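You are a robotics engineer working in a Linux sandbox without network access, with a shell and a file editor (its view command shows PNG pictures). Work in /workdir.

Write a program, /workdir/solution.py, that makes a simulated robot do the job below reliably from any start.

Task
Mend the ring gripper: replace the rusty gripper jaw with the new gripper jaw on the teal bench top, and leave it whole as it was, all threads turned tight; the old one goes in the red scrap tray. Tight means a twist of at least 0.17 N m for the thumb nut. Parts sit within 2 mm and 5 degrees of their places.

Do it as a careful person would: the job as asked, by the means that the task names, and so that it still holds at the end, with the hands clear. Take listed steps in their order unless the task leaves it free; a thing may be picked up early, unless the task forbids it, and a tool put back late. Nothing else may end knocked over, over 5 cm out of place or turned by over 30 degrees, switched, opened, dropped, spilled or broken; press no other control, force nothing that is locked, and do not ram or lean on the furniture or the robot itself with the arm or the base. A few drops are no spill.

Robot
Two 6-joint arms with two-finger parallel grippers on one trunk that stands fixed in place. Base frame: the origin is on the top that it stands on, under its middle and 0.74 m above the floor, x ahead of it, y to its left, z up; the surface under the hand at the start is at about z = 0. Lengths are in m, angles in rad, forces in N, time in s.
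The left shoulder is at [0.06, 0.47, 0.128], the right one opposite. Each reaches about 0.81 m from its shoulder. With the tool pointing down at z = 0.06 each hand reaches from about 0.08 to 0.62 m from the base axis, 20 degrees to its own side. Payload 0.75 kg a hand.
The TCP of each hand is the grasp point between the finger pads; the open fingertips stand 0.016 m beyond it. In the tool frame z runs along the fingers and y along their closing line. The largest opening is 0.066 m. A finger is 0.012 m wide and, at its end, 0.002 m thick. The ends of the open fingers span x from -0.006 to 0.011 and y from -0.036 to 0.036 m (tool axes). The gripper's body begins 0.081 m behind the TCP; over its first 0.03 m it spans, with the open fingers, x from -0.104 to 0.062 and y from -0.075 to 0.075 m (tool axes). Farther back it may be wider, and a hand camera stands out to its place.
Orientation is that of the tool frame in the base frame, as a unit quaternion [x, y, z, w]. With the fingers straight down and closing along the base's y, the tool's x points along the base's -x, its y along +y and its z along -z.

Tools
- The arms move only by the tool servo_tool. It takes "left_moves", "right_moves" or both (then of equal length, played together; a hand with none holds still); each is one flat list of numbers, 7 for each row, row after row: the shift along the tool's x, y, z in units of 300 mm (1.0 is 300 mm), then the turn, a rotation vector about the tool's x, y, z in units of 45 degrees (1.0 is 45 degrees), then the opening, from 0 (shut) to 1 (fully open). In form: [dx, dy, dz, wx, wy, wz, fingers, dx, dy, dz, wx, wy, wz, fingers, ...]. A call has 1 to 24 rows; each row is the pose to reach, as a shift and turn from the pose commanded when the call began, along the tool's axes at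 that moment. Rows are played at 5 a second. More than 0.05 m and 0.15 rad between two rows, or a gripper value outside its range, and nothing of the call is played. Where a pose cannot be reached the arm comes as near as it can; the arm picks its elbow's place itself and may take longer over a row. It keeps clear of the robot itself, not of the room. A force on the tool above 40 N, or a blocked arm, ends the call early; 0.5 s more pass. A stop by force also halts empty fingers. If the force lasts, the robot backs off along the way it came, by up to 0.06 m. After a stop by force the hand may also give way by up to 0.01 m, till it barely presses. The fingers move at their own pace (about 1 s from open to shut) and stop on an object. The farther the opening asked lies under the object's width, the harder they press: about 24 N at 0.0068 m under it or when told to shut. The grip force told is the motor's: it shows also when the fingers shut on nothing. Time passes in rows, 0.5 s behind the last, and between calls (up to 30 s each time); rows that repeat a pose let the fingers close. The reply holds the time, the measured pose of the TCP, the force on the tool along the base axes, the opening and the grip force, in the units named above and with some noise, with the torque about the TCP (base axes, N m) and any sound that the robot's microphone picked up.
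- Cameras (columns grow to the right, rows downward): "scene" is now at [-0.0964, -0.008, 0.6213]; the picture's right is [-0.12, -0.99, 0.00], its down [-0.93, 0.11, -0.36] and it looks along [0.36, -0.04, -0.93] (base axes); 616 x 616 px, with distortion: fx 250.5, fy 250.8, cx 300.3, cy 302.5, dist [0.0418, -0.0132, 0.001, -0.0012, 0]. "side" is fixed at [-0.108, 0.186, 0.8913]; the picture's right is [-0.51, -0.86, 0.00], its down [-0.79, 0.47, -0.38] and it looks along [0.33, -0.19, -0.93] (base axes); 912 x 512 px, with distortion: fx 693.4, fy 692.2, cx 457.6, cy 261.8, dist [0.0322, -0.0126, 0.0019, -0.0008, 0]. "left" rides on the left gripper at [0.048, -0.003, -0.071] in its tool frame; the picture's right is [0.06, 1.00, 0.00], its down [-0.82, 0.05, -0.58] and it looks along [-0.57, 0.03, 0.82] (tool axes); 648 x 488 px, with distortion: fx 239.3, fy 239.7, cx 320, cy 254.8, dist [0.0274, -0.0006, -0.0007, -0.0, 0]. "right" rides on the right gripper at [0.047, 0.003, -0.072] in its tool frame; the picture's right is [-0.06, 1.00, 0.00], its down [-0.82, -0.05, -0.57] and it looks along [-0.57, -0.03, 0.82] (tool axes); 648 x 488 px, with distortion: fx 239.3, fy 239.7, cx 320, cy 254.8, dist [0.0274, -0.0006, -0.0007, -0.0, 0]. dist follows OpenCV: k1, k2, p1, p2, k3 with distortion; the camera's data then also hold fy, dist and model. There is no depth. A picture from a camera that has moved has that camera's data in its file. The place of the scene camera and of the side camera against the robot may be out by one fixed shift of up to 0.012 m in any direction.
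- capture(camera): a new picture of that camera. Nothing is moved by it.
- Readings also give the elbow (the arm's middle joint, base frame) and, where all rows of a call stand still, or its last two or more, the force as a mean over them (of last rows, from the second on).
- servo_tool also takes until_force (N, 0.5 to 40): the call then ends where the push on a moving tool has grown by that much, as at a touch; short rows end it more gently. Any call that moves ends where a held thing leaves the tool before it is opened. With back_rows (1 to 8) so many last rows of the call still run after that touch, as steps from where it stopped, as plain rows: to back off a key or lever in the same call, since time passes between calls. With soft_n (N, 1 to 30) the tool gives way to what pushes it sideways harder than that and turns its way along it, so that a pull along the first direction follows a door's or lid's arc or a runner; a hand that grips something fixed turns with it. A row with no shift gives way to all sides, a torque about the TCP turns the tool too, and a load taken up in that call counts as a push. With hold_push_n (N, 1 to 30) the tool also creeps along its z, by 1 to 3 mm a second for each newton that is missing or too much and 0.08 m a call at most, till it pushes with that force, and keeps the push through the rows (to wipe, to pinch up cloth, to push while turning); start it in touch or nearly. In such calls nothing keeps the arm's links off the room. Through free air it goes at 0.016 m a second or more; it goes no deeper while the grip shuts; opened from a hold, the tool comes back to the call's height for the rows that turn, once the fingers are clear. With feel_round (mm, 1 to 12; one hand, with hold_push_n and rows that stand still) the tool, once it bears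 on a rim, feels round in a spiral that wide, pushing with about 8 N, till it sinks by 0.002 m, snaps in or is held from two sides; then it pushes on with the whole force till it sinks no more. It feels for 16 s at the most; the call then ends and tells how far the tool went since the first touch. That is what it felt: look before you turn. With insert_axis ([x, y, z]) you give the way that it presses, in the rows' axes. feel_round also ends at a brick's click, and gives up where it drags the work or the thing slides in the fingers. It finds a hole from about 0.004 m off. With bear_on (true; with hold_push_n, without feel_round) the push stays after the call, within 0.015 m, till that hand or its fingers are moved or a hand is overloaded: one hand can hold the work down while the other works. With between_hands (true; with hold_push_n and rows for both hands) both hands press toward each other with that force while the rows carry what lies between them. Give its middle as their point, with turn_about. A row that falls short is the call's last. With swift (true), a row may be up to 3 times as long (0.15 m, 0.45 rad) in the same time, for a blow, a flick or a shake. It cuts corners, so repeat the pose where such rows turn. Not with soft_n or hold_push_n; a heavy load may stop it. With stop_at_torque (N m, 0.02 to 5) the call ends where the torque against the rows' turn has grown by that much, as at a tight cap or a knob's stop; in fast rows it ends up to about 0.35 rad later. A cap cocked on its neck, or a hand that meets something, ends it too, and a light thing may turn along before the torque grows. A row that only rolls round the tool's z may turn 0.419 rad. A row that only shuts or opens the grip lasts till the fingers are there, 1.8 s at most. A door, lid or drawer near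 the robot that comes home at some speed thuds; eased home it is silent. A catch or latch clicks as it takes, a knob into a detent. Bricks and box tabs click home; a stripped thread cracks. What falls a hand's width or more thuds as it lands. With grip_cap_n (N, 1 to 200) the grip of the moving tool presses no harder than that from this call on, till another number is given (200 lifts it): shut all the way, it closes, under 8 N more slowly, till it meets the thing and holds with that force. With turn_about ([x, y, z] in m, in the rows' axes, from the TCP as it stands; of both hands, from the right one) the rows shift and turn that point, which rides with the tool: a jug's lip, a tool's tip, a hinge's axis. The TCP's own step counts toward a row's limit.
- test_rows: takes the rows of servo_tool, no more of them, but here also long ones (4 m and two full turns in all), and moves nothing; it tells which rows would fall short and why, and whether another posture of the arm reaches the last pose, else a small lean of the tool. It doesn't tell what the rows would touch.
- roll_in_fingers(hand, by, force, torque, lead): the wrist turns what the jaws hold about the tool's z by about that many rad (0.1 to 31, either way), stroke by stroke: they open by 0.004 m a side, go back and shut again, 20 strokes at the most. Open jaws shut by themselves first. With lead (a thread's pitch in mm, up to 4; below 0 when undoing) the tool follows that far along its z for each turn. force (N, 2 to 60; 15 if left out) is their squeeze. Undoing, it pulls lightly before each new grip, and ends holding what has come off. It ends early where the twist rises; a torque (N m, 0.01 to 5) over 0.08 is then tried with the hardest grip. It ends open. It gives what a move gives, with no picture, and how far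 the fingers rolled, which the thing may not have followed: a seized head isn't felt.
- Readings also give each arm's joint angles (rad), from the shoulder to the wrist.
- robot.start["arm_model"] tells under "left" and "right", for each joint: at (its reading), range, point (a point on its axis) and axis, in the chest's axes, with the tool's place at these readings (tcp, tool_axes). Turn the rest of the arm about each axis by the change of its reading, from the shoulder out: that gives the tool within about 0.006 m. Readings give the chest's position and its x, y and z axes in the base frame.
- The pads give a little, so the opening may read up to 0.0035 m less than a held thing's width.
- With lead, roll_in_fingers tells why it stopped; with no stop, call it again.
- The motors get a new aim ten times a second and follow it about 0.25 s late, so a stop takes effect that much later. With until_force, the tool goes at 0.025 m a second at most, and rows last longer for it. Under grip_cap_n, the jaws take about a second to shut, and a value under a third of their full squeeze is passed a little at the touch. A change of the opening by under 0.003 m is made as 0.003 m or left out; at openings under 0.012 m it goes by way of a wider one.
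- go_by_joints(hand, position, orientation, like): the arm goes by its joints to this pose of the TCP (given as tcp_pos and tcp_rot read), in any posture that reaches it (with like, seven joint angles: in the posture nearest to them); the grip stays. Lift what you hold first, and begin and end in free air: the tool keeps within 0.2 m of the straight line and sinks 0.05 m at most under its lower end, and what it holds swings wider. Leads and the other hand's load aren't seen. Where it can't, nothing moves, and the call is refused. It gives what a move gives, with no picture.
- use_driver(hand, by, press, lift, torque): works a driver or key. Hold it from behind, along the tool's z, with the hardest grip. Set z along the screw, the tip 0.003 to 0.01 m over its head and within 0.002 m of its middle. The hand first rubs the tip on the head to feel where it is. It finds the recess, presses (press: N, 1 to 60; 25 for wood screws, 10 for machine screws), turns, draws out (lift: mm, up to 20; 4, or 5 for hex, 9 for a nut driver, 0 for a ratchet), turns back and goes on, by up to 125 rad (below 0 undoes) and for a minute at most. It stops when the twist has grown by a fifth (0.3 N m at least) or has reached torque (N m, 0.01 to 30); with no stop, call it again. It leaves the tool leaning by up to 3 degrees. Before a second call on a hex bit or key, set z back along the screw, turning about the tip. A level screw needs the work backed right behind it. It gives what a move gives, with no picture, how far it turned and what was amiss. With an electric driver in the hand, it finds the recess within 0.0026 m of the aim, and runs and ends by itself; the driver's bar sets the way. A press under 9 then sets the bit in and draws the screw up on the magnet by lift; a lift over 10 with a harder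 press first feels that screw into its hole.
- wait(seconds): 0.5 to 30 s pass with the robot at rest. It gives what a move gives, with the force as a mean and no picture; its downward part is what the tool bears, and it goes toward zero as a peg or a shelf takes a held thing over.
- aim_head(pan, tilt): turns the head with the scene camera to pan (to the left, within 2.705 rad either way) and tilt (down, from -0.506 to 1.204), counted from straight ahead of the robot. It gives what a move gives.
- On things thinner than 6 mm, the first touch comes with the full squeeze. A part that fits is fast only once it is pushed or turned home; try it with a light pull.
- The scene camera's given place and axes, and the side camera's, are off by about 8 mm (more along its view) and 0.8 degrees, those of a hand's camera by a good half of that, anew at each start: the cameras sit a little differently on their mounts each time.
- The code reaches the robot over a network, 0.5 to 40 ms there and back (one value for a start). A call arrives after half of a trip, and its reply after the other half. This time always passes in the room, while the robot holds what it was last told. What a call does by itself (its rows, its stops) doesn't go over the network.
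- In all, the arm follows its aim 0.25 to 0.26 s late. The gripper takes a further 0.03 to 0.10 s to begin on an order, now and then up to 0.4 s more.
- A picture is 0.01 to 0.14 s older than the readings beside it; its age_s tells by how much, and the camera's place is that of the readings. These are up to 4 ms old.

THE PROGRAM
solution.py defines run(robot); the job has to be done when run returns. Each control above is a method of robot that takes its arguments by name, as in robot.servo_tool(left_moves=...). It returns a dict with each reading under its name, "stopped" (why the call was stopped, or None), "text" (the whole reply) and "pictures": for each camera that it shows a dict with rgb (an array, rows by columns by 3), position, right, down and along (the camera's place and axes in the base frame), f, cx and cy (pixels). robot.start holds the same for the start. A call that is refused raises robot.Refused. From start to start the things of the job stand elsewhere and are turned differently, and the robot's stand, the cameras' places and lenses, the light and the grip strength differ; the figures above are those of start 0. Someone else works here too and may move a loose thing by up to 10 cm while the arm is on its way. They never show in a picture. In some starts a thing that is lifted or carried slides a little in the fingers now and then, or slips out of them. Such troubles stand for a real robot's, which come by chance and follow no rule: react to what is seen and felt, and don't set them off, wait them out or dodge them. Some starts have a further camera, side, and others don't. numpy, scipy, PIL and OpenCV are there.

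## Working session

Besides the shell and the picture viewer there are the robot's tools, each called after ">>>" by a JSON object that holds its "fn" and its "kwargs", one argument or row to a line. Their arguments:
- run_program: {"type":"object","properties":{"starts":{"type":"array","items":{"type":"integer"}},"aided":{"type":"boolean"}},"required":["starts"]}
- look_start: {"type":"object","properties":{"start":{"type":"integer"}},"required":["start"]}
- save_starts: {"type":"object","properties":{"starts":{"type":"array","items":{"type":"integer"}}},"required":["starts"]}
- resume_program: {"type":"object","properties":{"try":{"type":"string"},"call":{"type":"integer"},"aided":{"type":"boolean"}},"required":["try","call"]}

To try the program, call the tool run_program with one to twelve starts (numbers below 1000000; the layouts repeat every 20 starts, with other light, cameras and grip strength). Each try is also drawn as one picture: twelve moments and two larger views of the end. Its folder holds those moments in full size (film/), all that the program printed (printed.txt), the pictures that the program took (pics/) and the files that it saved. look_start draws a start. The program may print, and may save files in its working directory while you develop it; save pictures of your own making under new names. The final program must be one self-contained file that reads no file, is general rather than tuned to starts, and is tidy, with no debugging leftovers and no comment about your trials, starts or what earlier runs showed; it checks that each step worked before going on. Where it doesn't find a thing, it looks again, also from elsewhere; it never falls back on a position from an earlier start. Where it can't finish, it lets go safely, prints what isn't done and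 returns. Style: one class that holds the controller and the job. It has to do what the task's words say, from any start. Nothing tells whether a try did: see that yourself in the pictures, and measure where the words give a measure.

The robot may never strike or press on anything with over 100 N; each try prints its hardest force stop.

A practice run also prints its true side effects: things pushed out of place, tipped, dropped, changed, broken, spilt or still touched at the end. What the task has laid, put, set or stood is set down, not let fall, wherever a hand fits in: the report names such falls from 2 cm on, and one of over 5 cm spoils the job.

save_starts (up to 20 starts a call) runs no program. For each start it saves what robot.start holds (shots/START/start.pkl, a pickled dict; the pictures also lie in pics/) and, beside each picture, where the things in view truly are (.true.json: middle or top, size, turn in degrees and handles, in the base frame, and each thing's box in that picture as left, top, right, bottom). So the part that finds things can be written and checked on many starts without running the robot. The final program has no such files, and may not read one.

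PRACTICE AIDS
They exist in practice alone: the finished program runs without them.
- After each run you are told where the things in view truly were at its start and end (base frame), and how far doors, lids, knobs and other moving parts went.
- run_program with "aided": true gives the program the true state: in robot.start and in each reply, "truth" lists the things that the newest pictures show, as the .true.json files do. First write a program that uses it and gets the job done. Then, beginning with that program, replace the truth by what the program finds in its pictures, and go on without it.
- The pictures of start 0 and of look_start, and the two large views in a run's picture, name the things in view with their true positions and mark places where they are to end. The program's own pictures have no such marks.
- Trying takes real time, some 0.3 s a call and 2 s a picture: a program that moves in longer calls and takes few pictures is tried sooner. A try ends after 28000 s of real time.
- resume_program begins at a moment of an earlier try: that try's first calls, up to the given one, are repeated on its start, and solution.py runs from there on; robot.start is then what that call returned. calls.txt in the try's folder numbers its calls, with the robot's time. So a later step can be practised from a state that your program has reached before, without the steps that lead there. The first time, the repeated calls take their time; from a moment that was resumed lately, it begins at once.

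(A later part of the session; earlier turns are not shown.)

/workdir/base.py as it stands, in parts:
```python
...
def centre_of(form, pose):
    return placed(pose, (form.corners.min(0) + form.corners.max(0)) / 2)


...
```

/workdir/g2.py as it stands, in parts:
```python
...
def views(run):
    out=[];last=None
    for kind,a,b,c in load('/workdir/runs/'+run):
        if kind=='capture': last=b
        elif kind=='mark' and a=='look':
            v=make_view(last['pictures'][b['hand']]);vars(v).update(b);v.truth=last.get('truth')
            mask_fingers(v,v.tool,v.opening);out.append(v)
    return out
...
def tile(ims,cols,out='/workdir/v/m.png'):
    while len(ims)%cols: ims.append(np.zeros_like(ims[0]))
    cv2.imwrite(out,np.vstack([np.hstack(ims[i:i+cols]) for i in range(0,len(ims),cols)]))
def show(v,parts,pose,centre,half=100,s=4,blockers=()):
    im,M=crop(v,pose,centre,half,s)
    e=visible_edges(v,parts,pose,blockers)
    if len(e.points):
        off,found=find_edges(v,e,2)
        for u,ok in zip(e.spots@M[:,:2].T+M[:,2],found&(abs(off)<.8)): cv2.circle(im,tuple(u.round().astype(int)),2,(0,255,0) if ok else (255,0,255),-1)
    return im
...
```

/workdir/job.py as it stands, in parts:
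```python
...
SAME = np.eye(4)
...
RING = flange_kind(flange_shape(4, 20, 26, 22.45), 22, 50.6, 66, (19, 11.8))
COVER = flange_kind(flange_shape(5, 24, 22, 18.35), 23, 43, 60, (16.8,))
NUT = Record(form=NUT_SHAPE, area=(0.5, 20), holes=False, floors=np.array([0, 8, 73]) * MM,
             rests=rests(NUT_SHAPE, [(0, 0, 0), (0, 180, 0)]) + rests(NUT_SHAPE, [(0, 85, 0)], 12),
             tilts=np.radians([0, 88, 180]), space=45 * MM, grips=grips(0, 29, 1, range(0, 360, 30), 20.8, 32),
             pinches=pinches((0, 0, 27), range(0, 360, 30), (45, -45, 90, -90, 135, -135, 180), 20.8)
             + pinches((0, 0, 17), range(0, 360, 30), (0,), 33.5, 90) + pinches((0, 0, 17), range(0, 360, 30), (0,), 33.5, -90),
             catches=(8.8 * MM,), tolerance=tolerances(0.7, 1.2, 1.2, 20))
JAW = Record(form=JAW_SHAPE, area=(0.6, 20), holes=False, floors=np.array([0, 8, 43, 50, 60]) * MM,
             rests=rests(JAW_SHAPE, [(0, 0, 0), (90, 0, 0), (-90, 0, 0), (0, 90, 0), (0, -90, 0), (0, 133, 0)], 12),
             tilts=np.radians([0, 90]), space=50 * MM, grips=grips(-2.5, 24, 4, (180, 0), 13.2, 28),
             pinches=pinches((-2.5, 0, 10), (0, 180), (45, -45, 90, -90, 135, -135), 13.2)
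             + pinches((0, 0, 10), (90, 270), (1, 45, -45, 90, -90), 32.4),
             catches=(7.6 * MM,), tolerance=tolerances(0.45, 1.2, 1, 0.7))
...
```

>>> {"fn": "run_program", "kwargs": {
  "starts": [0,2,4,6,8,9,13,14],
  "aided": true
}}

```text
start 0: the program ran to its end; ended at 1083 s after 842 calls; force stops 0; side effects: none; picture: runs/023_start0/film.png
truly, at the start (base frame, m): gripper jaw middle [0.208, 0.207, 0.024], turned 138.0 degrees; gripper jaw middle [0.172, 0.043, 0.066], turned 30.0 degrees; gripper jaw middle [0.128, 0.043, 0.066], turned 150.0 degrees; jaw cover middle [0.15, 0.03, 0.072], turned -90.0 degrees; guard ring middle [0.15, 0.03, 0.075], turned -90.0 degrees; thumb nut middle [0.189, 0.008, 0.086], turned -90.0 degrees; thumb nut middle [0.15, 0.075, 0.086], turned -90.0 degrees; thumb nut middle [0.111, 0.008, 0.086], turned -90.0 degrees; rusty gripper jaw middle [0.15, 0.005, 0.066], turned -90.0 degrees; red scrap tray top [0.144, -0.161, 0.004], turned -109.0 degrees; leaflet middle [0.386, -0.016, 0.133], turned -84.0 degrees; scrap tray middle [0.144, -0.161, 0.015], turned -109.0 degrees
truly, at the end (base frame, m): gripper jaw middle [0.15, 0.005, 0.066], turned -90.0 degrees; gripper jaw middle [0.172, 0.043, 0.066], turned 30.0 degrees; gripper jaw middle [0.128, 0.043, 0.066], turned 150.0 degrees; jaw cover middle [0.151, 0.03, 0.072], turned -90.0 degrees; guard ring middle [0.151, 0.03, 0.075], turned -90.0 degrees; thumb nut middle [0.189, 0.008, 0.086], turned 33.0 degrees; thumb nut middle [0.15, 0.075, 0.086], turned 63.0 degrees; thumb nut middle [0.111, 0.008, 0.086], turned 22.0 degrees; rusty gripper jaw middle [0.146, -0.16, 0.028], turned 1.0 degrees; red scrap tray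 top [0.144, -0.161, 0.004], turned -109.0 degrees; scrap tray middle [0.144, -0.161, 0.015], turned -109.0 degrees
The ring gripper is mended.

start 2: the program ran to its end; ended at 783 s after 626 calls; force stops 0; side effects: none; picture: runs/023_start2/film.png
truly, at the start (base frame, m): gripper jaw middle [0.338, -0.141, 0.024], turned 54.0 degrees; gripper jaw middle [0.272, -0.057, 0.066], turned 30.0 degrees; gripper jaw middle [0.228, -0.057, 0.066], turned 150.0 degrees; jaw cover middle [0.25, -0.07, 0.072], turned -90.0 degrees; guard ring middle [0.25, -0.07, 0.075], turned -90.0 degrees; thumb nut middle [0.289, -0.092, 0.086], turned -90.0 degrees; thumb nut middle [0.25, -0.025, 0.086], turned -90.0 degrees; thumb nut middle [0.211, -0.092, 0.086], turned -90.0 degrees; rusty gripper jaw middle [0.25, -0.095, 0.066], turned -90.0 degrees; red scrap tray top [0.215, -0.284, 0.004], turned -72.0 degrees; leaflet middle [0.5, -0.042, 0.133], turned -92.0 degrees; scrap tray middle [0.215, -0.284, 0.015], turned -72.0 degrees
truly, at the end (base frame, m): gripper jaw middle [0.25, -0.091, 0.069], turned -90.0 degrees; gripper jaw middle [0.122, -0.004, 0.024], turned -46.0 degrees; gripper jaw middle [0.224, -0.055, 0.069], turned 149.0 degrees; jaw cover middle [0.377, -0.34, 0.012], turned -134.0 degrees; guard ring middle [0.04, -0.139, 0.01], turned -45.0 degrees; thumb nut middle [0.319, -0.201, 0.017], turned 17.0 degrees; thumb nut middle [0.119, -0.06, 0.017], turned 7.0 degrees; thumb nut middle [0.139, -0.14, 0.017], turned 54.0 degrees; rusty gripper jaw middle [0.214, -0.287, 0.028], turned 0.0 degrees; red scrap tray top [0.215, -0.284, 0.004], turned -72.0 degrees; scrap tray middle [0.215, -0.284, 0.015], turned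 -72.0 degrees
Trying to fit the new jaw: the new jaw does not sit in its place
Trying to fit the new jaw: the new jaw does not sit in its place
Trying to fit the new jaw: the new jaw is not where it was
Trying to fit the new jaw: the new jaw is not where it was
Trying to fit the new jaw: no hand gets at the new jaw
Trying to fit the new jaw: the new jaw is not where it was
Trying to fit the new jaw: no hand gets at the new jaw
Trying to fit the new jaw: the new jaw is not where it was
Trying to fit the new jaw: the new jaw is not where it was
Trying to fit the new jaw: something is in the way
Not done: fit the new jaw; fit the jaw cover; fit the guard ring; screw on the thumb nut 1; screw on the thumb nut 2; screw on the thumb nut 3; check the ring gripper

start 4: the program ran to its end; ended at 1350 s after 1089 calls; force stops 0; side effects: none; picture: runs/023_start4/film.png
truly, at the start (base frame, m): gripper jaw middle [0.309, -0.059, 0.024], turned 72.0 degrees; gripper jaw middle [0.222, 0.043, 0.066], turned 30.0 degrees; gripper jaw middle [0.178, 0.043, 0.066], turned 150.0 degrees; jaw cover middle [0.2, 0.03, 0.072], turned -90.0 degrees; guard ring middle [0.2, 0.03, 0.075], turned -90.0 degrees; thumb nut middle [0.239, 0.008, 0.086], turned -90.0 degrees; thumb nut middle [0.2, 0.075, 0.086], turned -90.0 degrees; thumb nut middle [0.161, 0.008, 0.086], turned -90.0 degrees; rusty gripper jaw middle [0.2, 0.005, 0.066], turned -90.0 degrees; red scrap tray top [0.208, -0.168, 0.004], turned -104.0 degrees; leaflet middle [0.455, 0.053, 0.133], turned -96.0 degrees; scrap tray middle [0.208, -0.168, 0.015], turned -104.0 degrees
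truly, at the end (base frame, m): gripper jaw middle [0.2, 0.005, 0.066], turned -90.0 degrees; gripper jaw middle [0.222, 0.043, 0.066], turned 30.0 degrees; gripper jaw middle [0.178, 0.043, 0.066], turned 150.0 degrees; jaw cover middle [0.2, 0.03, 0.072], turned -90.0 degrees; guard ring middle [0.2, 0.031, 0.075], turned -90.0 degrees; thumb nut middle [0.239, 0.008, 0.086], turned -172.0 degrees; thumb nut middle [0.2, 0.075, 0.086], turned 76.0 degrees; thumb nut middle [0.161, 0.008, 0.086], turned 61.0 degrees; rusty gripper jaw middle [0.206, -0.167, 0.028], turned 1.0 degrees; red scrap tray top [0.208, -0.168, 0.004], turned -104.0 degrees; scrap tray middle [0.208, -0.168, 0.015], turned -104.0 degrees; leaflet middle [0.457, 0.052, 0.133], turned -96.0 degrees
Trying to take off the jaw cover: the jaw cover slipped out of the fingers
Trying to fit the new jaw: the new jaw does not sit in its place
Trying to fit the jaw cover: the jaw cover is not where it was
Trying to fit the jaw cover: the jaw cover is not where it was
Trying to screw on the thumb nut 3: the thumb nut 3 is not where it was
Trying to screw on the thumb nut 3: the thumb nut 3 is tight above its seat
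Traceback (most recent call last):
  File "/workdir/devjob.py", line 142, in go
    try: j.run()
         ~~~~~^^
  File "/workdir/job.py", line 693, in run
    while steps and self.attempt(*steps[0]):
                    ~~~~~~~~~~~~^^^^^^^^^^^
  File "/workdir/devjob.py", line 77, in attempt
    ok=super().attempt(name,step,**k);self.say(f'== {ok} {self.robot.n-n} calls {time.time()-t:.0f} s');return ok
  File "/workdir/job.py", line 702, in attempt
    step()
    ~~~~^^
  File "/workdir/devjob.py", line 104, in call
    r=fn(self,*a,**k)
  File "/workdir/job.py", line 828, in screw_on
    if (met_seat or left < -1.5 * PITCH) and self.tighten(nut):
                                             ~~~~~~~~~~~~^^^^^
  File "/workdir/devjob.py", line 104, in call
    r=fn(self,*a,**k)
  File "/workdir/job.py", line 852, in tighten
    self.grip_nut(nut, yaw, 3 * MM)
    ~~~~~~~~~~~~~^^^^^^^^^^^^^^^^^^
  File "/workdir/job.py", line 889, in grip_nut
    self.roll((angles_for(arm, tool)[5] - arm.angles[5]) * np.sign(slope_at(arm)[5, 5]))
               ~~~~~~~~~~~~~~~~~~~~~^^^
TypeError: 'NoneType' object is not subscriptable

start 6: the program ran to its end; ended at 1155 s after 908 calls; force stops 0; side effects: none; picture: runs/023_start6/film.png
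truly, at the start (base frame, m): gripper jaw middle [0.222, 0.246, 0.024], turned -99.0 degrees; gripper jaw middle [0.272, 0.043, 0.066], turned 30.0 degrees; gripper jaw middle [0.228, 0.043, 0.066], turned 150.0 degrees; jaw cover middle [0.25, 0.03, 0.072], turned -90.0 degrees; guard ring middle [0.25, 0.03, 0.075], turned -90.0 degrees; thumb nut middle [0.289, 0.008, 0.086], turned -90.0 degrees; thumb nut middle [0.25, 0.075, 0.086], turned -90.0 degrees; thumb nut middle [0.211, 0.008, 0.086], turned -90.0 degrees; rusty gripper jaw middle [0.25, 0.005, 0.066], turned -90.0 degrees; red scrap tray top [0.135, -0.261, 0.004], turned -75.0 degrees; leaflet middle [0.43, 0.015, 0.133], turned -91.0 degrees; scrap tray middle [0.135, -0.261, 0.015], turned -75.0 degrees
truly, at the end (base frame, m): gripper jaw middle [0.25, 0.004, 0.066], turned -90.0 degrees; gripper jaw middle [0.272, 0.043, 0.066], turned 30.0 degrees; gripper jaw middle [0.228, 0.043, 0.066], turned 150.0 degrees; jaw cover middle [0.25, 0.03, 0.072], turned -90.0 degrees; guard ring middle [0.25, 0.03, 0.075], turned -90.0 degrees; thumb nut middle [0.289, 0.008, 0.086], turned 88.0 degrees; thumb nut middle [0.25, 0.075, 0.086], turned 73.0 degrees; thumb nut middle [0.211, 0.008, 0.086], turned 37.0 degrees; rusty gripper jaw middle [0.133, -0.264, 0.028], turned 0.0 degrees; red scrap tray top [0.135, -0.261, 0.004], turned -75.0 degrees; scrap tray middle [0.135, -0.261, 0.015], turned -75.0 degrees
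The ring gripper is mended.

start 8: the program ran to its end; ended at 928 s after 798 calls; force stops 0; side effects: none; picture: runs/023_start8/film.png
truly, at the start (base frame, m): gripper jaw middle [0.245, 0.206, 0.024], turned -5.0 degrees; gripper jaw middle [0.122, 0.093, 0.066], turned 30.0 degrees; gripper jaw middle [0.078, 0.093, 0.066], turned 150.0 degrees; jaw cover middle [0.1, 0.08, 0.072], turned -90.0 degrees; guard ring middle [0.1, 0.08, 0.075], turned -90.0 degrees; thumb nut middle [0.139, 0.058, 0.086], turned -90.0 degrees; thumb nut middle [0.1, 0.125, 0.086], turned -90.0 degrees; thumb nut middle [0.061, 0.058, 0.086], turned -90.0 degrees; rusty gripper jaw middle [0.1, 0.055, 0.066], turned -90.0 degrees; red scrap tray top [0.063, -0.134, 0.004], turned -97.0 degrees
truly, at the end (base frame, m): gripper jaw middle [0.1, 0.054, 0.066], turned -90.0 degrees; gripper jaw middle [0.122, 0.093, 0.066], turned 30.0 degrees; gripper jaw middle [0.078, 0.093, 0.066], turned 150.0 degrees; jaw cover middle [0.1, 0.08, 0.072], turned -90.0 degrees; guard ring middle [0.101, 0.08, 0.075], turned -90.0 degrees; thumb nut middle [0.223, 0.157, 0.017], turned 24.0 degrees; thumb nut middle [0.1, 0.125, 0.086], turned 146.0 degrees; thumb nut middle [-0.077, 0.1, 0.017], turned -58.0 degrees; rusty gripper jaw middle [0.063, -0.134, 0.028], turned -1.0 degrees; red scrap tray top [0.063, -0.134, 0.004], turned -97.0 degrees
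Trying to screw on the thumb nut 2: the left hand finds no way to [0.1 0.1 0.1]
Trying to screw on the thumb nut 2: the left hand finds no way to [0.1 0.1 0.1]
Trying to screw on the thumb nut 2: the left hand finds no way to [0.1 0.1 0.1]
Trying to screw on the thumb nut 2: the left hand finds no way to [0.1 0.1 0.1]
Trying to screw on the thumb nut 2: the left hand finds no way to [0.1 0.1 0.1]
Trying to screw on the thumb nut 2: the left hand finds no way to [0.1 0.1 0.1]
Trying to screw on the thumb nut 2: the left hand finds no way to [0.1 0.1 0.1]
Trying to screw on the thumb nut 2: the left hand finds no way to [0.1 0.1 0.1]
Trying to screw on the thumb nut 2: the left hand finds no way to [0.1 0.1 0.1]
Trying to screw on the thumb nut 2: the left hand finds no way to [0.1 0.1 0.1]
Not done: screw on the thumb nut 2; screw on the thumb nut 3; check the ring gripper

start 9: the program ran to its end; ended at 1115 s after 892 calls; force stops 0; side effects: none; picture: runs/023_start9/film.png
truly, at the start (base frame, m): gripper jaw middle [0.12, 0.196, 0.024], turned -77.0 degrees; gripper jaw middle [0.372, 0.143, 0.066], turned 30.0 degrees; gripper jaw middle [0.328, 0.143, 0.066], turned 150.0 degrees; jaw cover middle [0.35, 0.13, 0.072], turned -90.0 degrees; guard ring middle [0.35, 0.13, 0.075], turned -90.0 degrees; thumb nut middle [0.389, 0.108, 0.086], turned -90.0 degrees; thumb nut middle [0.35, 0.175, 0.086], turned -90.0 degrees; thumb nut middle [0.311, 0.108, 0.086], turned -90.0 degrees; rusty gripper jaw middle [0.35, 0.105, 0.066], turned -90.0 degrees; red scrap tray top [0.334, -0.128, 0.004], turned -94.0 degrees; scrap tray middle [0.334, -0.128, 0.015], turned -94.0 degrees; leaflet middle [0.559, 0.195, 0.133], turned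 -86.0 degrees
truly, at the end (base frame, m): gripper jaw middle [0.35, 0.105, 0.066], turned -89.0 degrees; gripper jaw middle [0.372, 0.143, 0.066], turned 30.0 degrees; gripper jaw middle [0.328, 0.143, 0.066], turned 150.0 degrees; jaw cover middle [0.35, 0.13, 0.072], turned -90.0 degrees; guard ring middle [0.35, 0.13, 0.075], turned -90.0 degrees; thumb nut middle [0.389, 0.108, 0.086], turned -60.0 degrees; thumb nut middle [0.35, 0.175, 0.086], turned 66.0 degrees; thumb nut middle [0.311, 0.108, 0.086], turned 84.0 degrees; rusty gripper jaw middle [0.333, -0.127, 0.028], turned 0.0 degrees; red scrap tray top [0.334, -0.128, 0.004], turned -94.0 degrees; leaflet middle [0.559, 0.195, 0.133], turned -86.0 degrees; scrap tray middle [0.334, -0.128, 0.015], turned -94.0 degrees
Trying to screw on the thumb nut 3: the thumb nut 3 is tight above its seat
Traceback (most recent call last):
  File "/workdir/devjob.py", line 142, in go
    try: j.run()
         ~~~~~^^
  File "/workdir/job.py", line 693, in run
    while steps and self.attempt(*steps[0]):
                    ~~~~~~~~~~~~^^^^^^^^^^^
  File "/workdir/devjob.py", line 77, in attempt
    ok=super().attempt(name,step,**k);self.say(f'== {ok} {self.robot.n-n} calls {time.time()-t:.0f} s');return ok
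  File "/workdir/job.py", line 702, in attempt
    step()
    ~~~~^^
  File "/workdir/devjob.py", line 104, in call
    r=fn(self,*a,**k)
  File "/workdir/job.py", line 828, in screw_on
    if (met_seat or left < -1.5 * PITCH) and self.tighten(nut):
                                             ~~~~~~~~~~~~^^^^^
  File "/workdir/devjob.py", line 104, in call
    r=fn(self,*a,**k)
  File "/workdir/job.py", line 852, in tighten
    self.grip_nut(nut, yaw, 3 * MM)
    ~~~~~~~~~~~~~^^^^^^^^^^^^^^^^^^
  File "/workdir/job.py", line 889, in grip_nut
    self.roll((angles_for(arm, tool)[5] - arm.angles[5]) * np.sign(slope_at(arm)[5, 5]))
               ~~~~~~~~~~~~~~~~~~~~~^^^
TypeError: 'NoneType' object is not subscriptable

start 13: the program ran to its end; ended at 1171 s after 936 calls; force stops 0; side effects: none; picture: runs/023_start13/film.png
truly, at the start (base frame, m): gripper jaw middle [0.318, -0.085, 0.024], turned 93.0 degrees; gripper jaw middle [0.322, 0.093, 0.066], turned 30.0 degrees; gripper jaw middle [0.278, 0.093, 0.066], turned 150.0 degrees; jaw cover middle [0.3, 0.08, 0.072], turned -90.0 degrees; guard ring middle [0.3, 0.08, 0.075], turned -90.0 degrees; thumb nut middle [0.339, 0.058, 0.086], turned -90.0 degrees; thumb nut middle [0.3, 0.125, 0.086], turned -90.0 degrees; thumb nut middle [0.261, 0.058, 0.086], turned -90.0 degrees; rusty gripper jaw middle [0.3, 0.055, 0.066], turned -90.0 degrees; red scrap tray top [0.209, -0.076, 0.004], turned -57.0 degrees; leaflet middle [0.52, 0.08, 0.133], turned -103.0 degrees; scrap tray middle [0.209, -0.076, 0.015], turned -57.0 degrees
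truly, at the end (base frame, m): gripper jaw middle [0.3, 0.054, 0.066], turned -90.0 degrees; gripper jaw middle [0.322, 0.093, 0.066], turned 30.0 degrees; gripper jaw middle [0.278, 0.093, 0.066], turned 150.0 degrees; jaw cover middle [0.3, 0.08, 0.072], turned -90.0 degrees; guard ring middle [0.3, 0.08, 0.075], turned -90.0 degrees; thumb nut middle [0.339, 0.058, 0.086], turned 121.0 degrees; thumb nut middle [0.3, 0.125, 0.086], turned 82.0 degrees; thumb nut middle [0.261, 0.058, 0.086], turned 80.0 degrees; rusty gripper jaw middle [0.195, -0.055, 0.028], turned 0.0 degrees; red scrap tray top [0.209, -0.076, 0.004], turned -57.0 degrees
The ring gripper is mended.

start 14: the program ran to its end; ended at 1144 s after 883 calls; force stops 0; side effects: none; picture: runs/023_start14/film.png
truly, at the start (base frame, m): gripper jaw middle [0.042, 0.155, 0.024], turned -34.0 degrees; gripper jaw middle [0.172, -0.007, 0.066], turned 30.0 degrees; gripper jaw middle [0.128, -0.007, 0.066], turned 150.0 degrees; jaw cover middle [0.15, -0.02, 0.072], turned -90.0 degrees; guard ring middle [0.15, -0.02, 0.075], turned -90.0 degrees; thumb nut middle [0.189, -0.042, 0.086], turned -90.0 degrees; thumb nut middle [0.15, 0.025, 0.086], turned -90.0 degrees; thumb nut middle [0.111, -0.042, 0.086], turned -90.0 degrees; rusty gripper jaw middle [0.15, -0.045, 0.066], turned -90.0 degrees; red scrap tray top [0.214, -0.307, 0.004], turned -98.0 degrees; leaflet middle [0.431, -0.051, 0.133], turned -91.0 degrees; scrap tray middle [0.214, -0.307, 0.015], turned -98.0 degrees
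truly, at the end (base frame, m): gripper jaw middle [0.15, -0.045, 0.066], turned -91.0 degrees; gripper jaw middle [0.172, -0.007, 0.066], turned 30.0 degrees; gripper jaw middle [0.128, -0.007, 0.066], turned 150.0 degrees; jaw cover middle [0.15, -0.02, 0.072], turned -90.0 degrees; guard ring middle [0.151, -0.02, 0.075], turned -90.0 degrees; thumb nut middle [0.189, -0.042, 0.086], turned 18.0 degrees; thumb nut middle [0.15, 0.025, 0.086], turned 33.0 degrees; thumb nut middle [0.111, -0.042, 0.086], turned 74.0 degrees; rusty gripper jaw middle [0.214, -0.308, 0.028], turned 1.0 degrees; red scrap tray top [0.214, -0.307, 0.004], turned -98.0 degrees; scrap tray middle [0.214, -0.307, 0.015], turned -98.0 degrees
Trying to take off the thumb nut 2: the thumb nut 2 slipped out of the fingers
The ring gripper is mended.
```

```bash
cd /workdir && cat > tr.sh <<'E'
#!/bin/sh
# tr.sh run from to [lines] [skip]
awk "/$2/,/$3/" runs/$1/trace.txt | grep -v " dip \|> land\|< True\|> follow\|> line_up\|> discover\|> set_down" | sed 's/  */ /g; s/\[ /[/g; s/ \]/]/g; s/-0\. /0 /g' | cut -c1-200 | tail -n +${5:-1} | head -${4:-60}
E
chmod +x tr.sh; ./tr.sh 023_start2 "== fit the new jaw" "ZZZ" 75
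```

```text
 367 497.8 == fit the new jaw
 367 497.8 > fit new jaw
 367 497.8 > bring new jaw .
 367 497.8 > fetch new jaw .
 367 497.8 > find new jaw
 367 497.8 > travel [240. -451.3 290.]
 369 500.6 > visit [343.4 -141.7 15.]
 369 500.6 > travel [330.3 -156.9 120.5]
 371 504.3 look#36 loc=True 0.71/146 corr [0.5 0. 0.2 0.1 -0.1 -0.]
 371 504.3 accept new jaw True 0.80/118 at [88.1 -70.8 1.3 0.7 0 53.7] true-est [-0.2 0. -1.3] yaw 54.0 tilt 0/1
 372 506.8 > travel [340.3 -138.9 75.3]
 376 509.2 look#37 loc=True 0.89/47 corr [-0.2 0 -0.4 0. -0.2 0.1]
 376 509.2 accept new jaw True 0.80/117 [0 0.2 -0.5 0. 0 0.1] at [88.1 -70.5 0.8 0.7 -0.1 53.8] true-est [-0.2 -0.2 -0.8] yaw 54.0 tilt 0/1
 382 514.2 look#38 loc=True 0.70/19 corr [0.3 -0.6 0.3 -0.1 0.1 -0.]
 382 514.2 accept new jaw True 0.81/91 [0.5 -0.2 -0.8 -0.4 -0.5 -0.1] at [88.5 -70.7 0.1 0.1 -0.3 53.7] true-est [-0.4 -0.2 -0.1] yaw 54.0 tilt 0/0
 382 514.2 grip rank 0 lean 1 right [0.9 0.4 1.7 -0.1 1.1 -0.]
 385 518.1 look#39 loc=True 0.84/31 corr [-0.1 0.3 -0.3 0 0. -0.]
 load 0.85/56x2 held [1.7 0 23.6] tilt [0 0.6] true-est [-0.1 0.4 -0.2] yaw 53.0 tilt 1/0
 385 518.1 > insert new jaw [251.3 -94.6 42.]
 385 518.1 > travel [251.1 -96.3 105.6]
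 389 525.0 look#40 loc=True 0.65/264 corr [-0.1 0.3 0.3 0. 0. 0.]
 load 0.77/49x2 held [1.5 0 24.2] tilt [-0.5 1.1] to seat [-0.6 0 41.3 0.6 0.3 1.6] true-est [-0.6 -0.2 -0.3] yaw -90.0 tilt 1/1
 393 528.0 look#41 loc=True 0.63/199 corr [-0.1 0.1 -0.3 0.1 0. -0.1]
 load 0.82/53x2 held [1.6 0. 23.8] tilt [-0.4 1.2] to seat [-0.1 0. 11.4 0.3 0 0.] true-est [-0.1 -0.4 -0.4] yaw -91.0 tilt 1/0
 397 530.3 look#42 loc=True 0.60/187 corr [-0.2 -0.3 0.3 0. 0. -0.1]
 load 0.78/51x2 held [1.6 0.1 23.8] tilt [-0.3 1.1] to seat [0.2 -0.1 9.7 -0.1 -0.3 0.2] true-est [-0.2 -0.4 0.3] yaw -91.0 tilt 1/0
 402 533.4 look#43 loc=True 0.68/207 corr [0.1 0.1 -0.3 0 -0.1 -0.1]
 load 0.81/48x2 held [-1.2 -0.1 26.7] tilt [4.5 1.3] to seat [0.6 -1.7 5.6 -4.5 -0.4 -0.6] true-est [-0.5 0.3 3.4] yaw -91.0 tilt 1/5
 410 539.4 < False
 416 543.5 look#44 loc=True 0.60/183 corr [0.2 0.2 -0.1 -0.1 0.1 0.2]
 load 0.83/50x2 held [-1.3 -0.7 27.2] tilt [3.6 1.6] to seat [-0.6 1. 2.7 1.2 0.1 -1.5] true-est [0.5 1. 3.3] yaw -91.0 tilt 6/1
 416 543.5 > leave new jaw
 420 547.1 look#45 loc=True 0.67/292 corr [-0.3 0.1 0.7 -0.2 -0.1 -0.1]
 420 547.1 accept new jaw True 0.59/72 [0.9 1.5 2.5 -0.4 -0.9 -0.2] at [0.3 -23. 47. 1.1 -0.2 -91.7] true-est [0.1 -4.7 -2.] yaw -90.0 tilt 15/1
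 420 547.1 TROUBLE Trouble('the new jaw does not sit in its place')
 420 547.1 > fit new jaw
 420 547.1 > bring new jaw .
 420 547.1 > fetch new jaw .
 421 548.5 > travel [251. -93.9 121.]
 423 549.2 look#46 loc=True 0.68/301 corr [-0.2 -0.3 -0.3 -0.1 0 0.2]
 423 549.2 accept new jaw True 0.58/77 [0.3 0.4 0.8 -1.1 -0.2 0.3] at [0.5 -22.6 47.8 0.5 -1.3 -91.4] true-est [-0.1 -5.6 -2.8] yaw -90.0 tilt 15/1
 429 554.4 look#47 loc=True 0.63/174 corr [0 0.4 -0.2 0.4 0.1 -0.1]
 429 554.4 accept new jaw True 0.57/59 [0. 4.6 -0.3 1. 0.2 -1.1] at [0.6 -18. 47.5 1.1 -0.3 -92.5] true-est [-0.2 -9.8 -2.5] yaw -90.0 tilt 15/1
 432 556.9 grip rank 0 lean 1 right [1.1 0.3 1.7 -0.1 1.1 2.8]
 435 560.2 look#48 loc=True 0.69/250 corr [0.2 -0.3 0.3 -0.1 -0.1 0.1]
 load 0.45/29x10 held [1.3 0.9 23.4] tilt [0.5 0.2] to seat [0.4 6. 32.4 0.3 -0.9 -2.2] true-est [-1.1 -9.4 -2.4] yaw -91.0 tilt 15/1
 435 560.2 > insert new jaw [251.3 -94.6 42.]
 435 560.2 > travel [250.3 -96.2 105.4]
 439 563.2 look#49 loc=True 0.69/272 corr [-0.2 0.2 -0.1 0. 0.1 -0.]
 load 0.48/31x10 held [1.3 0.9 23.4] tilt [0.5 0.2] to seat [-0.5 -0.3 40.1 0. 0.3 -0.4] true-est [-0.7 -9.2 -2.1] yaw -89.0 tilt 15/0
 443 566.5 look#50 loc=True 0.65/206 corr [0.3 -0.2 -0.3 0.1 0. -0.]
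 load 0.59/41x10 held [1.5 -0.5 26.6] tilt [-0.5 1.2] to seat [-0.1 1. 9.2 1.8 0.6 -2.6] true-est [-0.3 -8.8 1.8] yaw -90.0 tilt 13/2
 448 569.8 look#51 loc=True 0.70/231 corr [-0.2 0.3 0. -0.1 0. -0.1]
 load 0.53/35x10 held [1.3 -0.4 27.4] tilt [-0.6 1.2] to seat [-0.3 0.8 8. 1.6 0.3 -1.2] true-est [0. -8.7 3.] yaw -88.0 tilt 12/2
 453 573.3 look#52 loc=True 0.68/225 corr [0.1 -0.2 0.2 0.1 0. -0.]
 load 0.49/32x10 held [1.3 -0.4 27.4] tilt [-0.6 1.2] to seat [0.4 -0.1 9.6 1.6 0.2 0.2] true-est [0.4 -8.8 3.4] yaw -86.0 tilt 12/2
 462 580.4 < False
 468 584.5 look#53 loc=True 0.64/190 corr [0.1 -0.2 0 -0.1 -0.1 0.]
 load 0.71/42x10 held [5.9 -0.8 33.3] tilt [-8.7 1.8] to seat [0.2 6.2 -4.1 8.1 1.2 0.1] true-est [0.2 -7.3 12.3] yaw -87.0 tilt 2/8
 468 584.5 > leave new jaw
 472 588.7 look#54 loc=True 0.75/311 corr [0 0.3 0.3 -0.3 -0.1 0.2]
 472 588.7 accept new jaw True 0.60/75 [-0.9 -1.1 8.6 -5.2 0.7 -0.5] at [-0.6 -20.2 46.4 0.9 3.8 -90.5] true-est [-0.1 -1.5 -0.3] yaw -90.0 tilt 16/3
 472 588.7 TROUBLE Trouble('the new jaw does not sit in its place')
 472 588.7 > fit new jaw
 472 588.7 > bring new jaw .
 472 588.7 > fetch new jaw .
 473 590.1 > travel [251.3 -92.1 120.3]
 475 590.9 look#55 loc=True 0.70/315 corr [-0.1 0.1 -0.1 0. 0. -0.]
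 475 590.9 accept new jaw True 0.69/87 [0.3 -1.6 -0.8 -1.8 -1.5 0.2] at [-0.3 -21.8 45.6 0.6 1.1 -90.4] true-est [0.2 -0.7 0.4] yaw -90.0 tilt 16/1
 481 596.7 look#56 loc=True 0.62/168 corr [-0.2 0 -0.3 0.3 0.1 0.1]
 481 596.7 accept new jaw False 0.51/53 [0. 3.9 -1.1 1. -0.4 0.4] at [-0.3 -17.9 44.5 1.6 1.6 -90.] 
 481 596.7 accept new jaw True 0.61/50 [25.4 6.6 20.1 67.9 -69.9 -67.7] at [25. -15.3 65.7 127.3 -1. -125.1] true-est [-1. -7.4 4.7] yaw -90.0 tilt 16/91
 481 596.7 TROUBLE Trouble('the new jaw is not where it was')
 481 596.7 > fit new jaw
 481 596.7 > bring new jaw .
```

```bash
cd /workdir && cat > ov.py <<'E'
"""ov.py run thing half scale cols n..."""
from g2 import *
import sys
run,name,half,s,cols=sys.argv[1:6];V=views(run);ims=[]
K={'jaw':JAW,'nut':NUT,'rin':RING,'cov':COVER}
for n in sys.argv[6:]:
    v=V[int(n)];t=[t for t in v.things if t[0]==name][0];k=[K[x] for x in K if x in name][-1]
    n=int(n);tp=t[2]
    if t[1]!='held' and n+1<len(V): tp=[t for t in V[n+1].things if t[0]==name][0][2] if [t for t in V[n+1].things if t[0]==name][0][1]!='held' else tp
    im=show(v,[(k.form,SAME)],tp,centre_of(k.form,SAME)*1e3,int(half),int(s));cv2.putText(im,str(n),(5,25),0,.9,(0,255,255),2);ims.append(im)
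tile(ims,int(cols))
E
python ov.py 023_start2 "new jaw" 80 3 4 39 40 42 43 44 45 46 47
```

```text
(no output)
```

View /workdir/v/m.png

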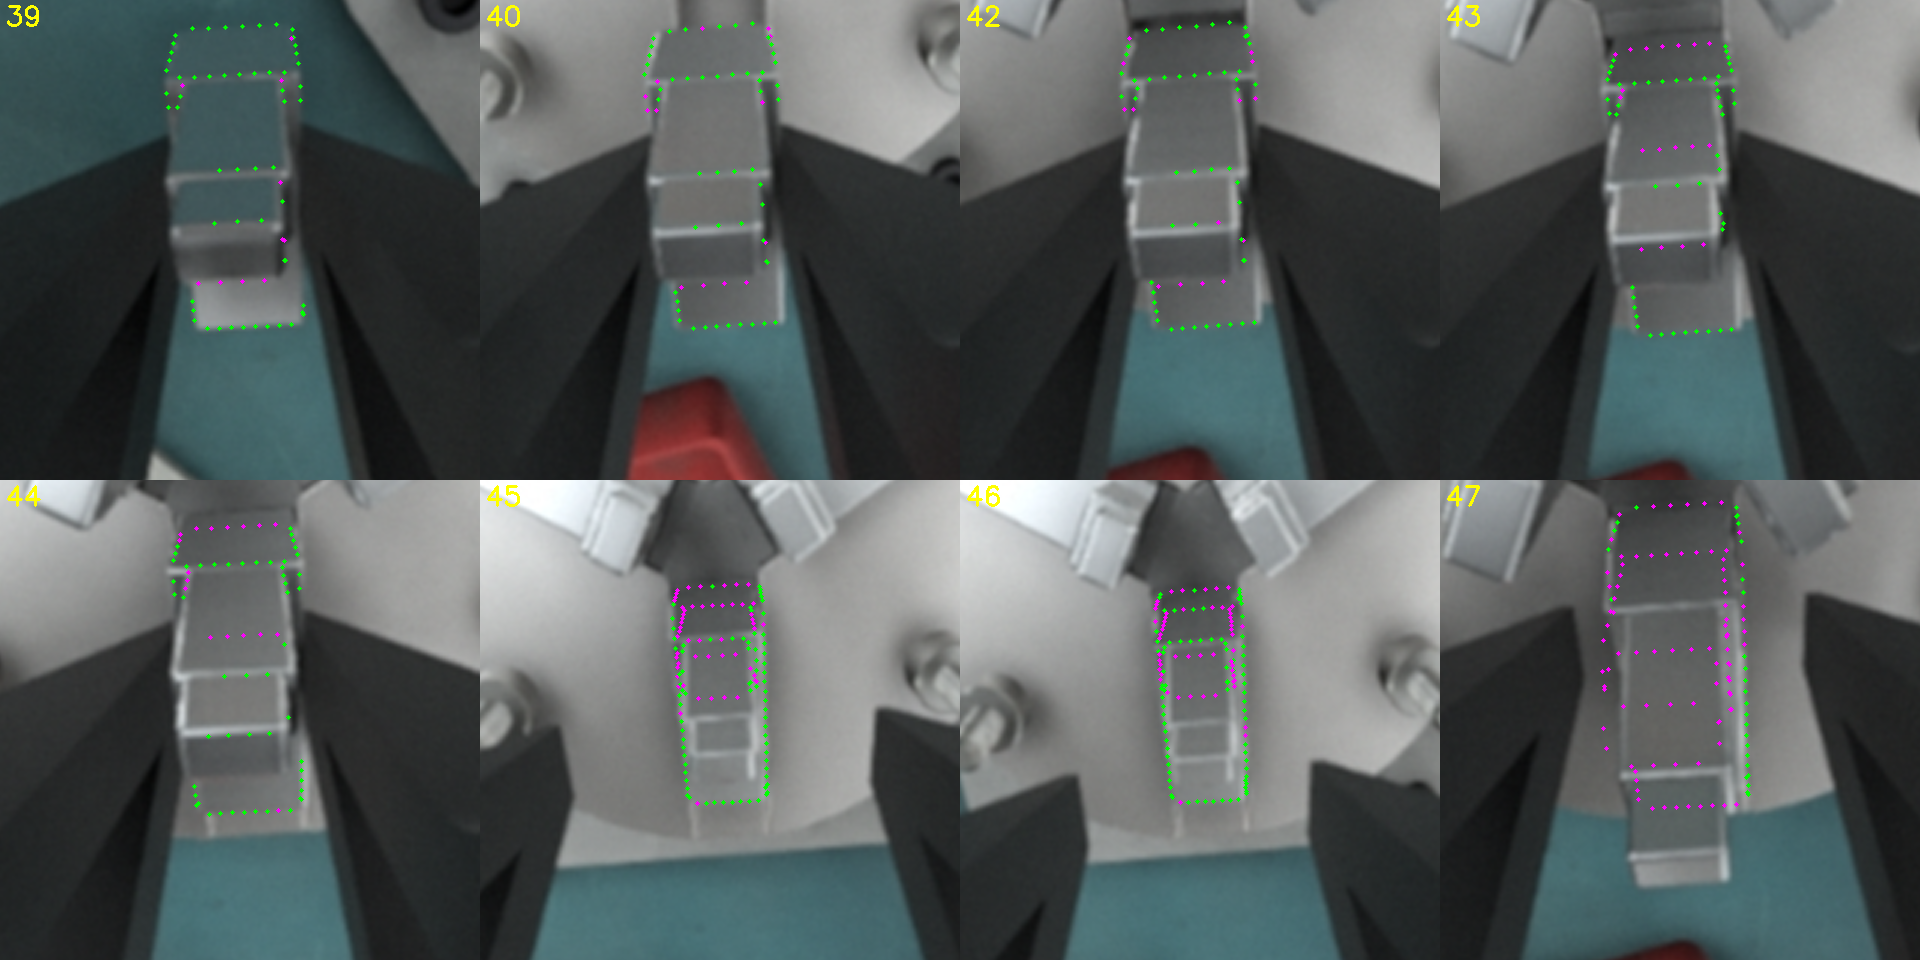

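```bash
cd /workdir && grep -B14 -A12 "tight above" runs/023_start9/trace.txt | grep -v " dip " | sed 's/  */ /g' | cut -c1-190; echo; grep -B7 -A2 "tight above" runs/023_start4/trace.txt | sed 's/  */ /g'| cut -c1-190; echo; ./tr.sh 023_start8 "== screw on the thumb nut 2" ZZZ 26
```

```text
 829 1046.3 roll -5.59 tq 0.04 w 0.0208 tool [ 0.2 0.2 35.7]
 835 1056.4 roll -5.59 tq 0.01 w 0.0208 stop tool [ 0.5 0.7 34.8]
 837 1058.2 > tighten thumb nut 3
 841 1061.8 roll -0.40 tq 0.19 w 0.0208 tool [-4. -2.5 35.6]
 847 1067.5 roll -0.40 tq 0.28 w 0.0208 tool [-4.8 -2.9 36.6]
 855 1074.1 roll -0.40 tq 0.2 w 0.0208 tool [-2. -1.5 34.4]
 861 1079.2 roll -0.40 tq 0.26 w 0.0208 tool [-5.4 -3.7 35.2]
 867 1084.3 roll -0.40 tq 0.19 w 0.0208 tool [-3.9 -2.5 35.7]
 873 1089.8 roll -0.40 tq 0.21 w 0.0208 tool [-4.1 -2.7 36.2]
 875 1091.6 < True
 875 1091.6 > leave thumb nut 3
 879 1095.0 look#92 loc=True 0.80/379 corr [ 0.3 -0.6 0.1 0.2 0.3 -0.1]
 879 1095.0 > follow . thumb nut 3
 879 1095.0 accept thumb nut 3 True 0.79/63 [ 0.5 0.2 -3.1 0.1 -0.3 0. ] at [ 39.7 -22.1 71.2 -0. -0. -89.6] true-est [-0.7 0.1 -2.2] yaw -60.0 tilt 0/0
 879 1095.0 TROUBLE Trouble('the thumb nut 3 is tight above its seat')
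 879 1095.0 > screw_on thumb nut 3
 879 1095.0 > wrist_span thumb nut 3
 879 1095.0 < [150. 470.]
 879 1095.0 > reach_nut thumb nut 3 8.203
 880 1096.5 > travel [390.3 109.4 139. ]
 883 1106.5 look#93 loc=True 0.82/337 corr [ 0.1 0.7 0. -0. -0.1 0.1]
 883 1106.5 > follow . thumb nut 3
 883 1106.5 accept thumb nut 3 True 0.89/72 [-0.7 -0.4 -2. -0.1 0.2 -0. ] at [ 39. -22.5 69.2 -0.3 0.1 -89.6] true-est [-0.1 0.5 -0.2] yaw -60.0 tilt 0/0
 887 1110.3 look#94 loc=True 0.82/307 corr [-0.2 -0.2 -0. -0.1 -0. -0. ]
 887 1110.3 < 0.0001952
 890 1113.1 roll -1.70 tq -0.15 w 0.0211 stop tool [-0.5 2. 32.3]
 892 1114.9 > tighten thumb nut 3

1064 1322.4 roll -0.40 tq 0.16 w 0.0209 tool [-0. -3.9 34.4]
1070 1327.7 roll -0.40 tq 0.18 w 0.0209 tool [ 0.1 -3.5 34.5]
1072 1329.5 < True
1072 1329.5 > leave thumb nut 3
1076 1332.9 look#130 loc=True 0.73/371 corr [ 0.3 0.3 -0.2 -0.2 0.1 0. ]
1076 1332.9 > follow . thumb nut 3
1076 1332.9 accept thumb nut 3 True 0.89/73 [-0.1 1.2 -3.3 -0.7 -0.3 -0.3] at [ 38.9 -22.2 71.2 0.8 0.1 -112.6] true-est [ 0.2 0.3 -2.2] yaw 172.0 tilt 0/1
1076 1332.9 TROUBLE Trouble('the thumb nut 3 is tight above its seat')
1076 1332.9 > screw_on thumb nut 3
1076 1332.9 > wrist_span thumb nut 3

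 761 879.8 == screw on the thumb nut 2
 761 879.8 > screw_on thumb nut 2
 761 879.8 > bring thumb nut 2 .
 761 879.8 > fetch thumb nut 2 .
 762 881.5 > travel [-80.7 99.5 76.9]
 765 885.5 look#88 loc=True 0.71/29 corr [-0.2 -0.3 0.6 0.1 0.1 -0.2]
 765 885.5 accept thumb nut 2 True 0.89/73 [-0.8 -0.5 0.8 -0.1 0.2 -0.] at [-179.1 19.1 -1.3 -0.1 -0.1 90.9] true-est [1.1 1.9 1.3] yaw 33.0 tilt 0/0
 771 890.3 look#89 loc=False 0.00/0 corr [0. 0. 0. 0 0. -0.]
 771 890.3 accept thumb nut 2 True 0.91/73 [0.1 -0.1 0.9 -0.2 0.3 -0.] at [-179. 19. -0.4 0.1 0.4 90.9] true-est [1. 1.9 0.4] yaw 33.0 tilt 0/0
 774 892.8 grip rank 0 lean 0 left [1.9 0.3 1.9 -0.1 1. -0.1]
 777 896.0 look#90 loc=True 0.95/21 corr [0. 0.3 -0.3 0.1 0. 0.]
 load 0.89/47x2 held [1.6 -0.2 29.] tilt [-0.2 0.6] true-est [0.8 1.1 1.] yaw 32.0 tilt 1/0
 777 896.0 > wrist_span thumb nut 2
 777 896.0 < [320. 430.]
 777 896.0 > start_thread thumb nut 2 5.585 7.505
 777 896.0 > insert thumb nut 2 [59.4 58. 69.]
 777 896.0 > travel [60. 59.4 138.]
 778 897.6 TROUBLE Trouble('the left hand finds no way to [0.1 0.1 0.1]')
 778 897.6 > screw_on thumb nut 2
 778 897.6 > bring thumb nut 2 .
 778 897.6 > wrist_span thumb nut 2
 778 897.6 < [320. 430.]
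 778 897.6 > start_thread thumb nut 2 5.585 7.505
 778 897.6 > insert thumb nut 2 [59.4 58. 69.]
 778 897.6 > travel [60. 59.4 138.]
 778 897.6 TROUBLE Trouble('the left hand finds no way to [0.1 0.1 0.1]')
```

```bash
cd /workdir && grep -B12 -A8 "slipped out" runs/023_start4/trace.txt | grep -v " dip \|> follow" | sed 's/  */ /g' | cut -c1-190; echo; ./tr.sh 023_start4 "== fit the new jaw" "== fit the guard" 200 | grep "accept\|TROUBLE\|grip rank\|== " | cut -c1-170
```

```text
 321 429.3 == True 36 calls 31 s
 321 429.3 == take off the jaw cover
 321 429.3 > take_off jaw cover
 321 429.3 > fetch jaw cover
 322 430.8 > travel [198.1 29.2 133. ]
 325 434.3 look#25 loc=True 0.84/464 corr [ 0.1 -0.2 -0.1 0. 0. -0. ]
 331 439.1 look#26 loc=True 0.80/343 corr [-0.3 -0.1 0.2 0. -0.1 -0.1]
 338 445.2 look#27 loc=True 0.71/116 corr [-0.2 0.2 -0.2 0.1 -0. 0. ]
 load 0.91/129x12 held [ 2.7 0.2 22.3] tilt [-0. -0.4] to seat [-0.4 -0.6 24.5 0.1 0.1 -0.2] true-est [ 0.4 -0.4 0.5] yaw -90.0 tilt 0/0
 338 445.2 > put_aside jaw cover
 338 445.2 > travel [277.4 239.4 72.3]
 340 448.6 !! stopped in row 7 (left hand): the held thing left the tool; the commanded pose is now the measured one
 340 448.6 TROUBLE Trouble('the jaw cover slipped out of the fingers')
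 342 450.6 > take_off jaw cover
 342 450.6 > find jaw cover
 342 450.6 > visit [252. 168.3 0. ]
 342 450.6 > travel [241.3 185.2 120.5]
 345 456.0 look#28 loc=True 0.79/157 corr [-0.4 0.3 -0.1 0.1 0. 0. ]
 345 456.0 > discover . jaw cover
 345 456.0 accept jaw cover False 0.44/84 [ 4.5 -23.5 -92.9 -24.3 -1. -2.9] at [ 55.8 117.1 15.6 -24.8 5.3 26.7] 
 345 456.0 > visit [250. 159.7 15. ]

 412 547.8 == fit the new jaw
 416 555.1 accept new jaw True 0.81/114 at [108.2 -90.9 0.1 -0.2 -0.2 72.] true-est [0.9 1.8 -0.1] yaw 72.0 tilt 0/0
 422 566.4 accept new jaw True 0.79/95 [0.3 0.3 0.5 -0.3 0.5 0.2] at [108.5 -90.5 0.7 -0.2 0.4 72.2] true-est [0.4 1.4 -0.7] yaw 72.0 tilt 0/0
 428 571.3 accept new jaw True 0.81/95 [0.1 -0.4 -0.3 -0.2 0.1 -0.3] at [108.6 -91. 0.4 -0.3 0.7 72.] true-est [0.2 1.7 -0.4] yaw 72.0 tilt 0/1
 428 571.3 grip rank 0 lean 0 right [1. 0.5 1.5 0. 1.1 2.9]
 465 605.4 accept new jaw True 0.73/78 [0.5 -0.4 -3.6 0.5 -0.4 -0.2] at [-0.4 -26. 36.9 1.3 1.1 -89.4] true-est [0.4 -3.3 8.1] yaw -90.0 tilt 14/2
 465 605.4 TROUBLE Trouble('the new jaw does not sit in its place')
 471 615.9 accept new jaw True 0.61/71 [-0.3 -8.7 6.9 -2.2 -0.2 -1.] at [-0.6 -34.7 43.8 -0.3 -0.8 -90.4] true-est [0.8 4.4 1.2] yaw -90.0 tilt 14/1
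 476 620.0 accept new jaw True 0.57/65 [0.8 -1.2 -1.9 0.3 -0.2 -0.1] at [0.1 -36. 41.8 0.2 -0.8 -90.5] true-est [0.1 5.8 3.2] yaw -90.0 tilt 14/1
 477 620.9 grip rank 0 lean 1 right [1.3 0.5 1.4 0. 1.2 2.9]
 496 640.5 accept new jaw True 0.63/84 [-7. 8. 5.2 1.1 -1.6 -5.4] at [-105.4 -120.7 2.3 1.8 -1.3 -51.8] true-est [-0.8 3.1 -2.3] yaw -52.0 tilt 0/2
 501 645.0 accept new jaw True 0.77/116 [-2.9 4.9 -1.6 0.6 -0.5 -0.4] at [-108.3 -115.8 0.7 2.5 -1.5 -52.2] true-est [2.3 -1.6 -0.6] yaw -52.0 tilt 0/3
 507 649.8 accept new jaw True 0.93/106 [-0.7 -0.8 -0.9 -1.6 2.1 -0.] at [-109. -116.6 -0.3 0.2 -0.3 -52.2] true-est [2.2 -1.4 0.3] yaw -52.0 tilt 0/0
 511 652.9 grip rank 0 lean 0 right [1.5 0.3 1.9 0. 0.9 2.4]
 543 677.9 accept new jaw True 0.80/99 [0.3 0.7 -0.3 0.2 -0.8 2.] at [-0.5 -24.7 42.6 0.9 -0.4 -89.4] true-est [0.8 -0.2 -0.6] yaw -90.0 tilt 0/1
 543 677.9 == True 131 calls 90 s
 543 677.9 == fit the jaw cover
 549 688.5 accept jaw cover False 0.31/63 [2.2 -1.6 -3. 1.9 -0.8 -2.6] at [58.3 106.6 15.4 -24.1 -4.2 67.3] 
 549 688.5 accept jaw cover False 0.32/47 [-9.2 13. -1.7 36.4 22.9 -1.] at [46.8 121.3 16.6 20.3 -5.2 68.] 
 549 688.5 TROUBLE Trouble('the jaw cover is not where it was')
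 553 693.9 accept jaw cover False 0.43/85 [1.6 -0.8 -3.9 10.4 14.6 -47.5] at [57.6 107.5 14.5 -6.5 12.6 25.3] 
 555 695.7 accept jaw cover False 0.40/81 [0 16.4 0.4 35.6 27.1 -1.8] at [56. 124.7 18.8 22.1 -1. 67.9] 
 559 703.4 accept jaw cover True 0.62/136 [6.4 -1.7 -4.6 18.1 -4.1 -50.1] at [62.5 106.6 13.8 -10.8 -5.6 18.8] true-est [0. -0.6 -4.5] yaw -72.0 tilt 10/12
 563 711.7 accept jaw cover True 0.62/128 [-1.2 -0.3 -2.9 2. 3.9 0.3] at [61.3 106.3 10.9 -8.1 -2.1 19.3] true-est [0.4 0.1 -1.7] yaw -72.0 tilt 10/8
 569 716.8 accept jaw cover False 0.43/78 [0.1 -0.1 0.5 0.5 1.3 -0.5] at [61.4 106.2 11.4 -7.4 -0.9 18.8] 
 569 716.8 accept jaw cover False 0.28/43 [6.1 -2.7 -11.3 7.5 3.9 -0.1] at [67.3 103.5 -0.4 -0.1 0.4 19.3] 
 569 716.8 TROUBLE Trouble('the jaw cover is not where it was')
 573 725.5 accept jaw cover True 0.59/126 [1.3 0.8 0.8 -10.1 1.9 -1.6] at [62.6 107.1 11.7 -17.9 1.5 17.9] true-est [-1.3 -2.8 -2.1] yaw -72.0 tilt 10/18
 577 732.5 accept jaw cover True 0.62/114 [-1.2 -0.5 -2.6 5.5 0.2 2.6] at [61.4 106.6 9. -12.5 0.4 20.6] true-est [0 -1.1 0.2] yaw -72.0 tilt 10/12
 583 737.6 accept jaw cover True 0.89/158 [1.2 -0.3 0.6 2.6 1.6 -2.6] at [62.6 106.3 9.6 -9.6 1.8 18.2] true-est [-1.6 -0.3 -0.4] yaw -71.0 tilt 10/10
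 586 740.0 grip rank 0 lean 10 left [0.9 0.2 2. 0.2 0.8 1.6]
 615 763.4 accept jaw cover True 0.81/158 [0.1 -0.1 0.1 0.1 0.1 -0.1] at [-0.5 -0.7 60.2 0.1 0.1 -0.4] true-est [-0.5 -0.3 -0.2] yaw -90.0 tilt 0/0
 615 763.4 == True 72 calls 55 s
 615 763.4 == fit the guard ring
```

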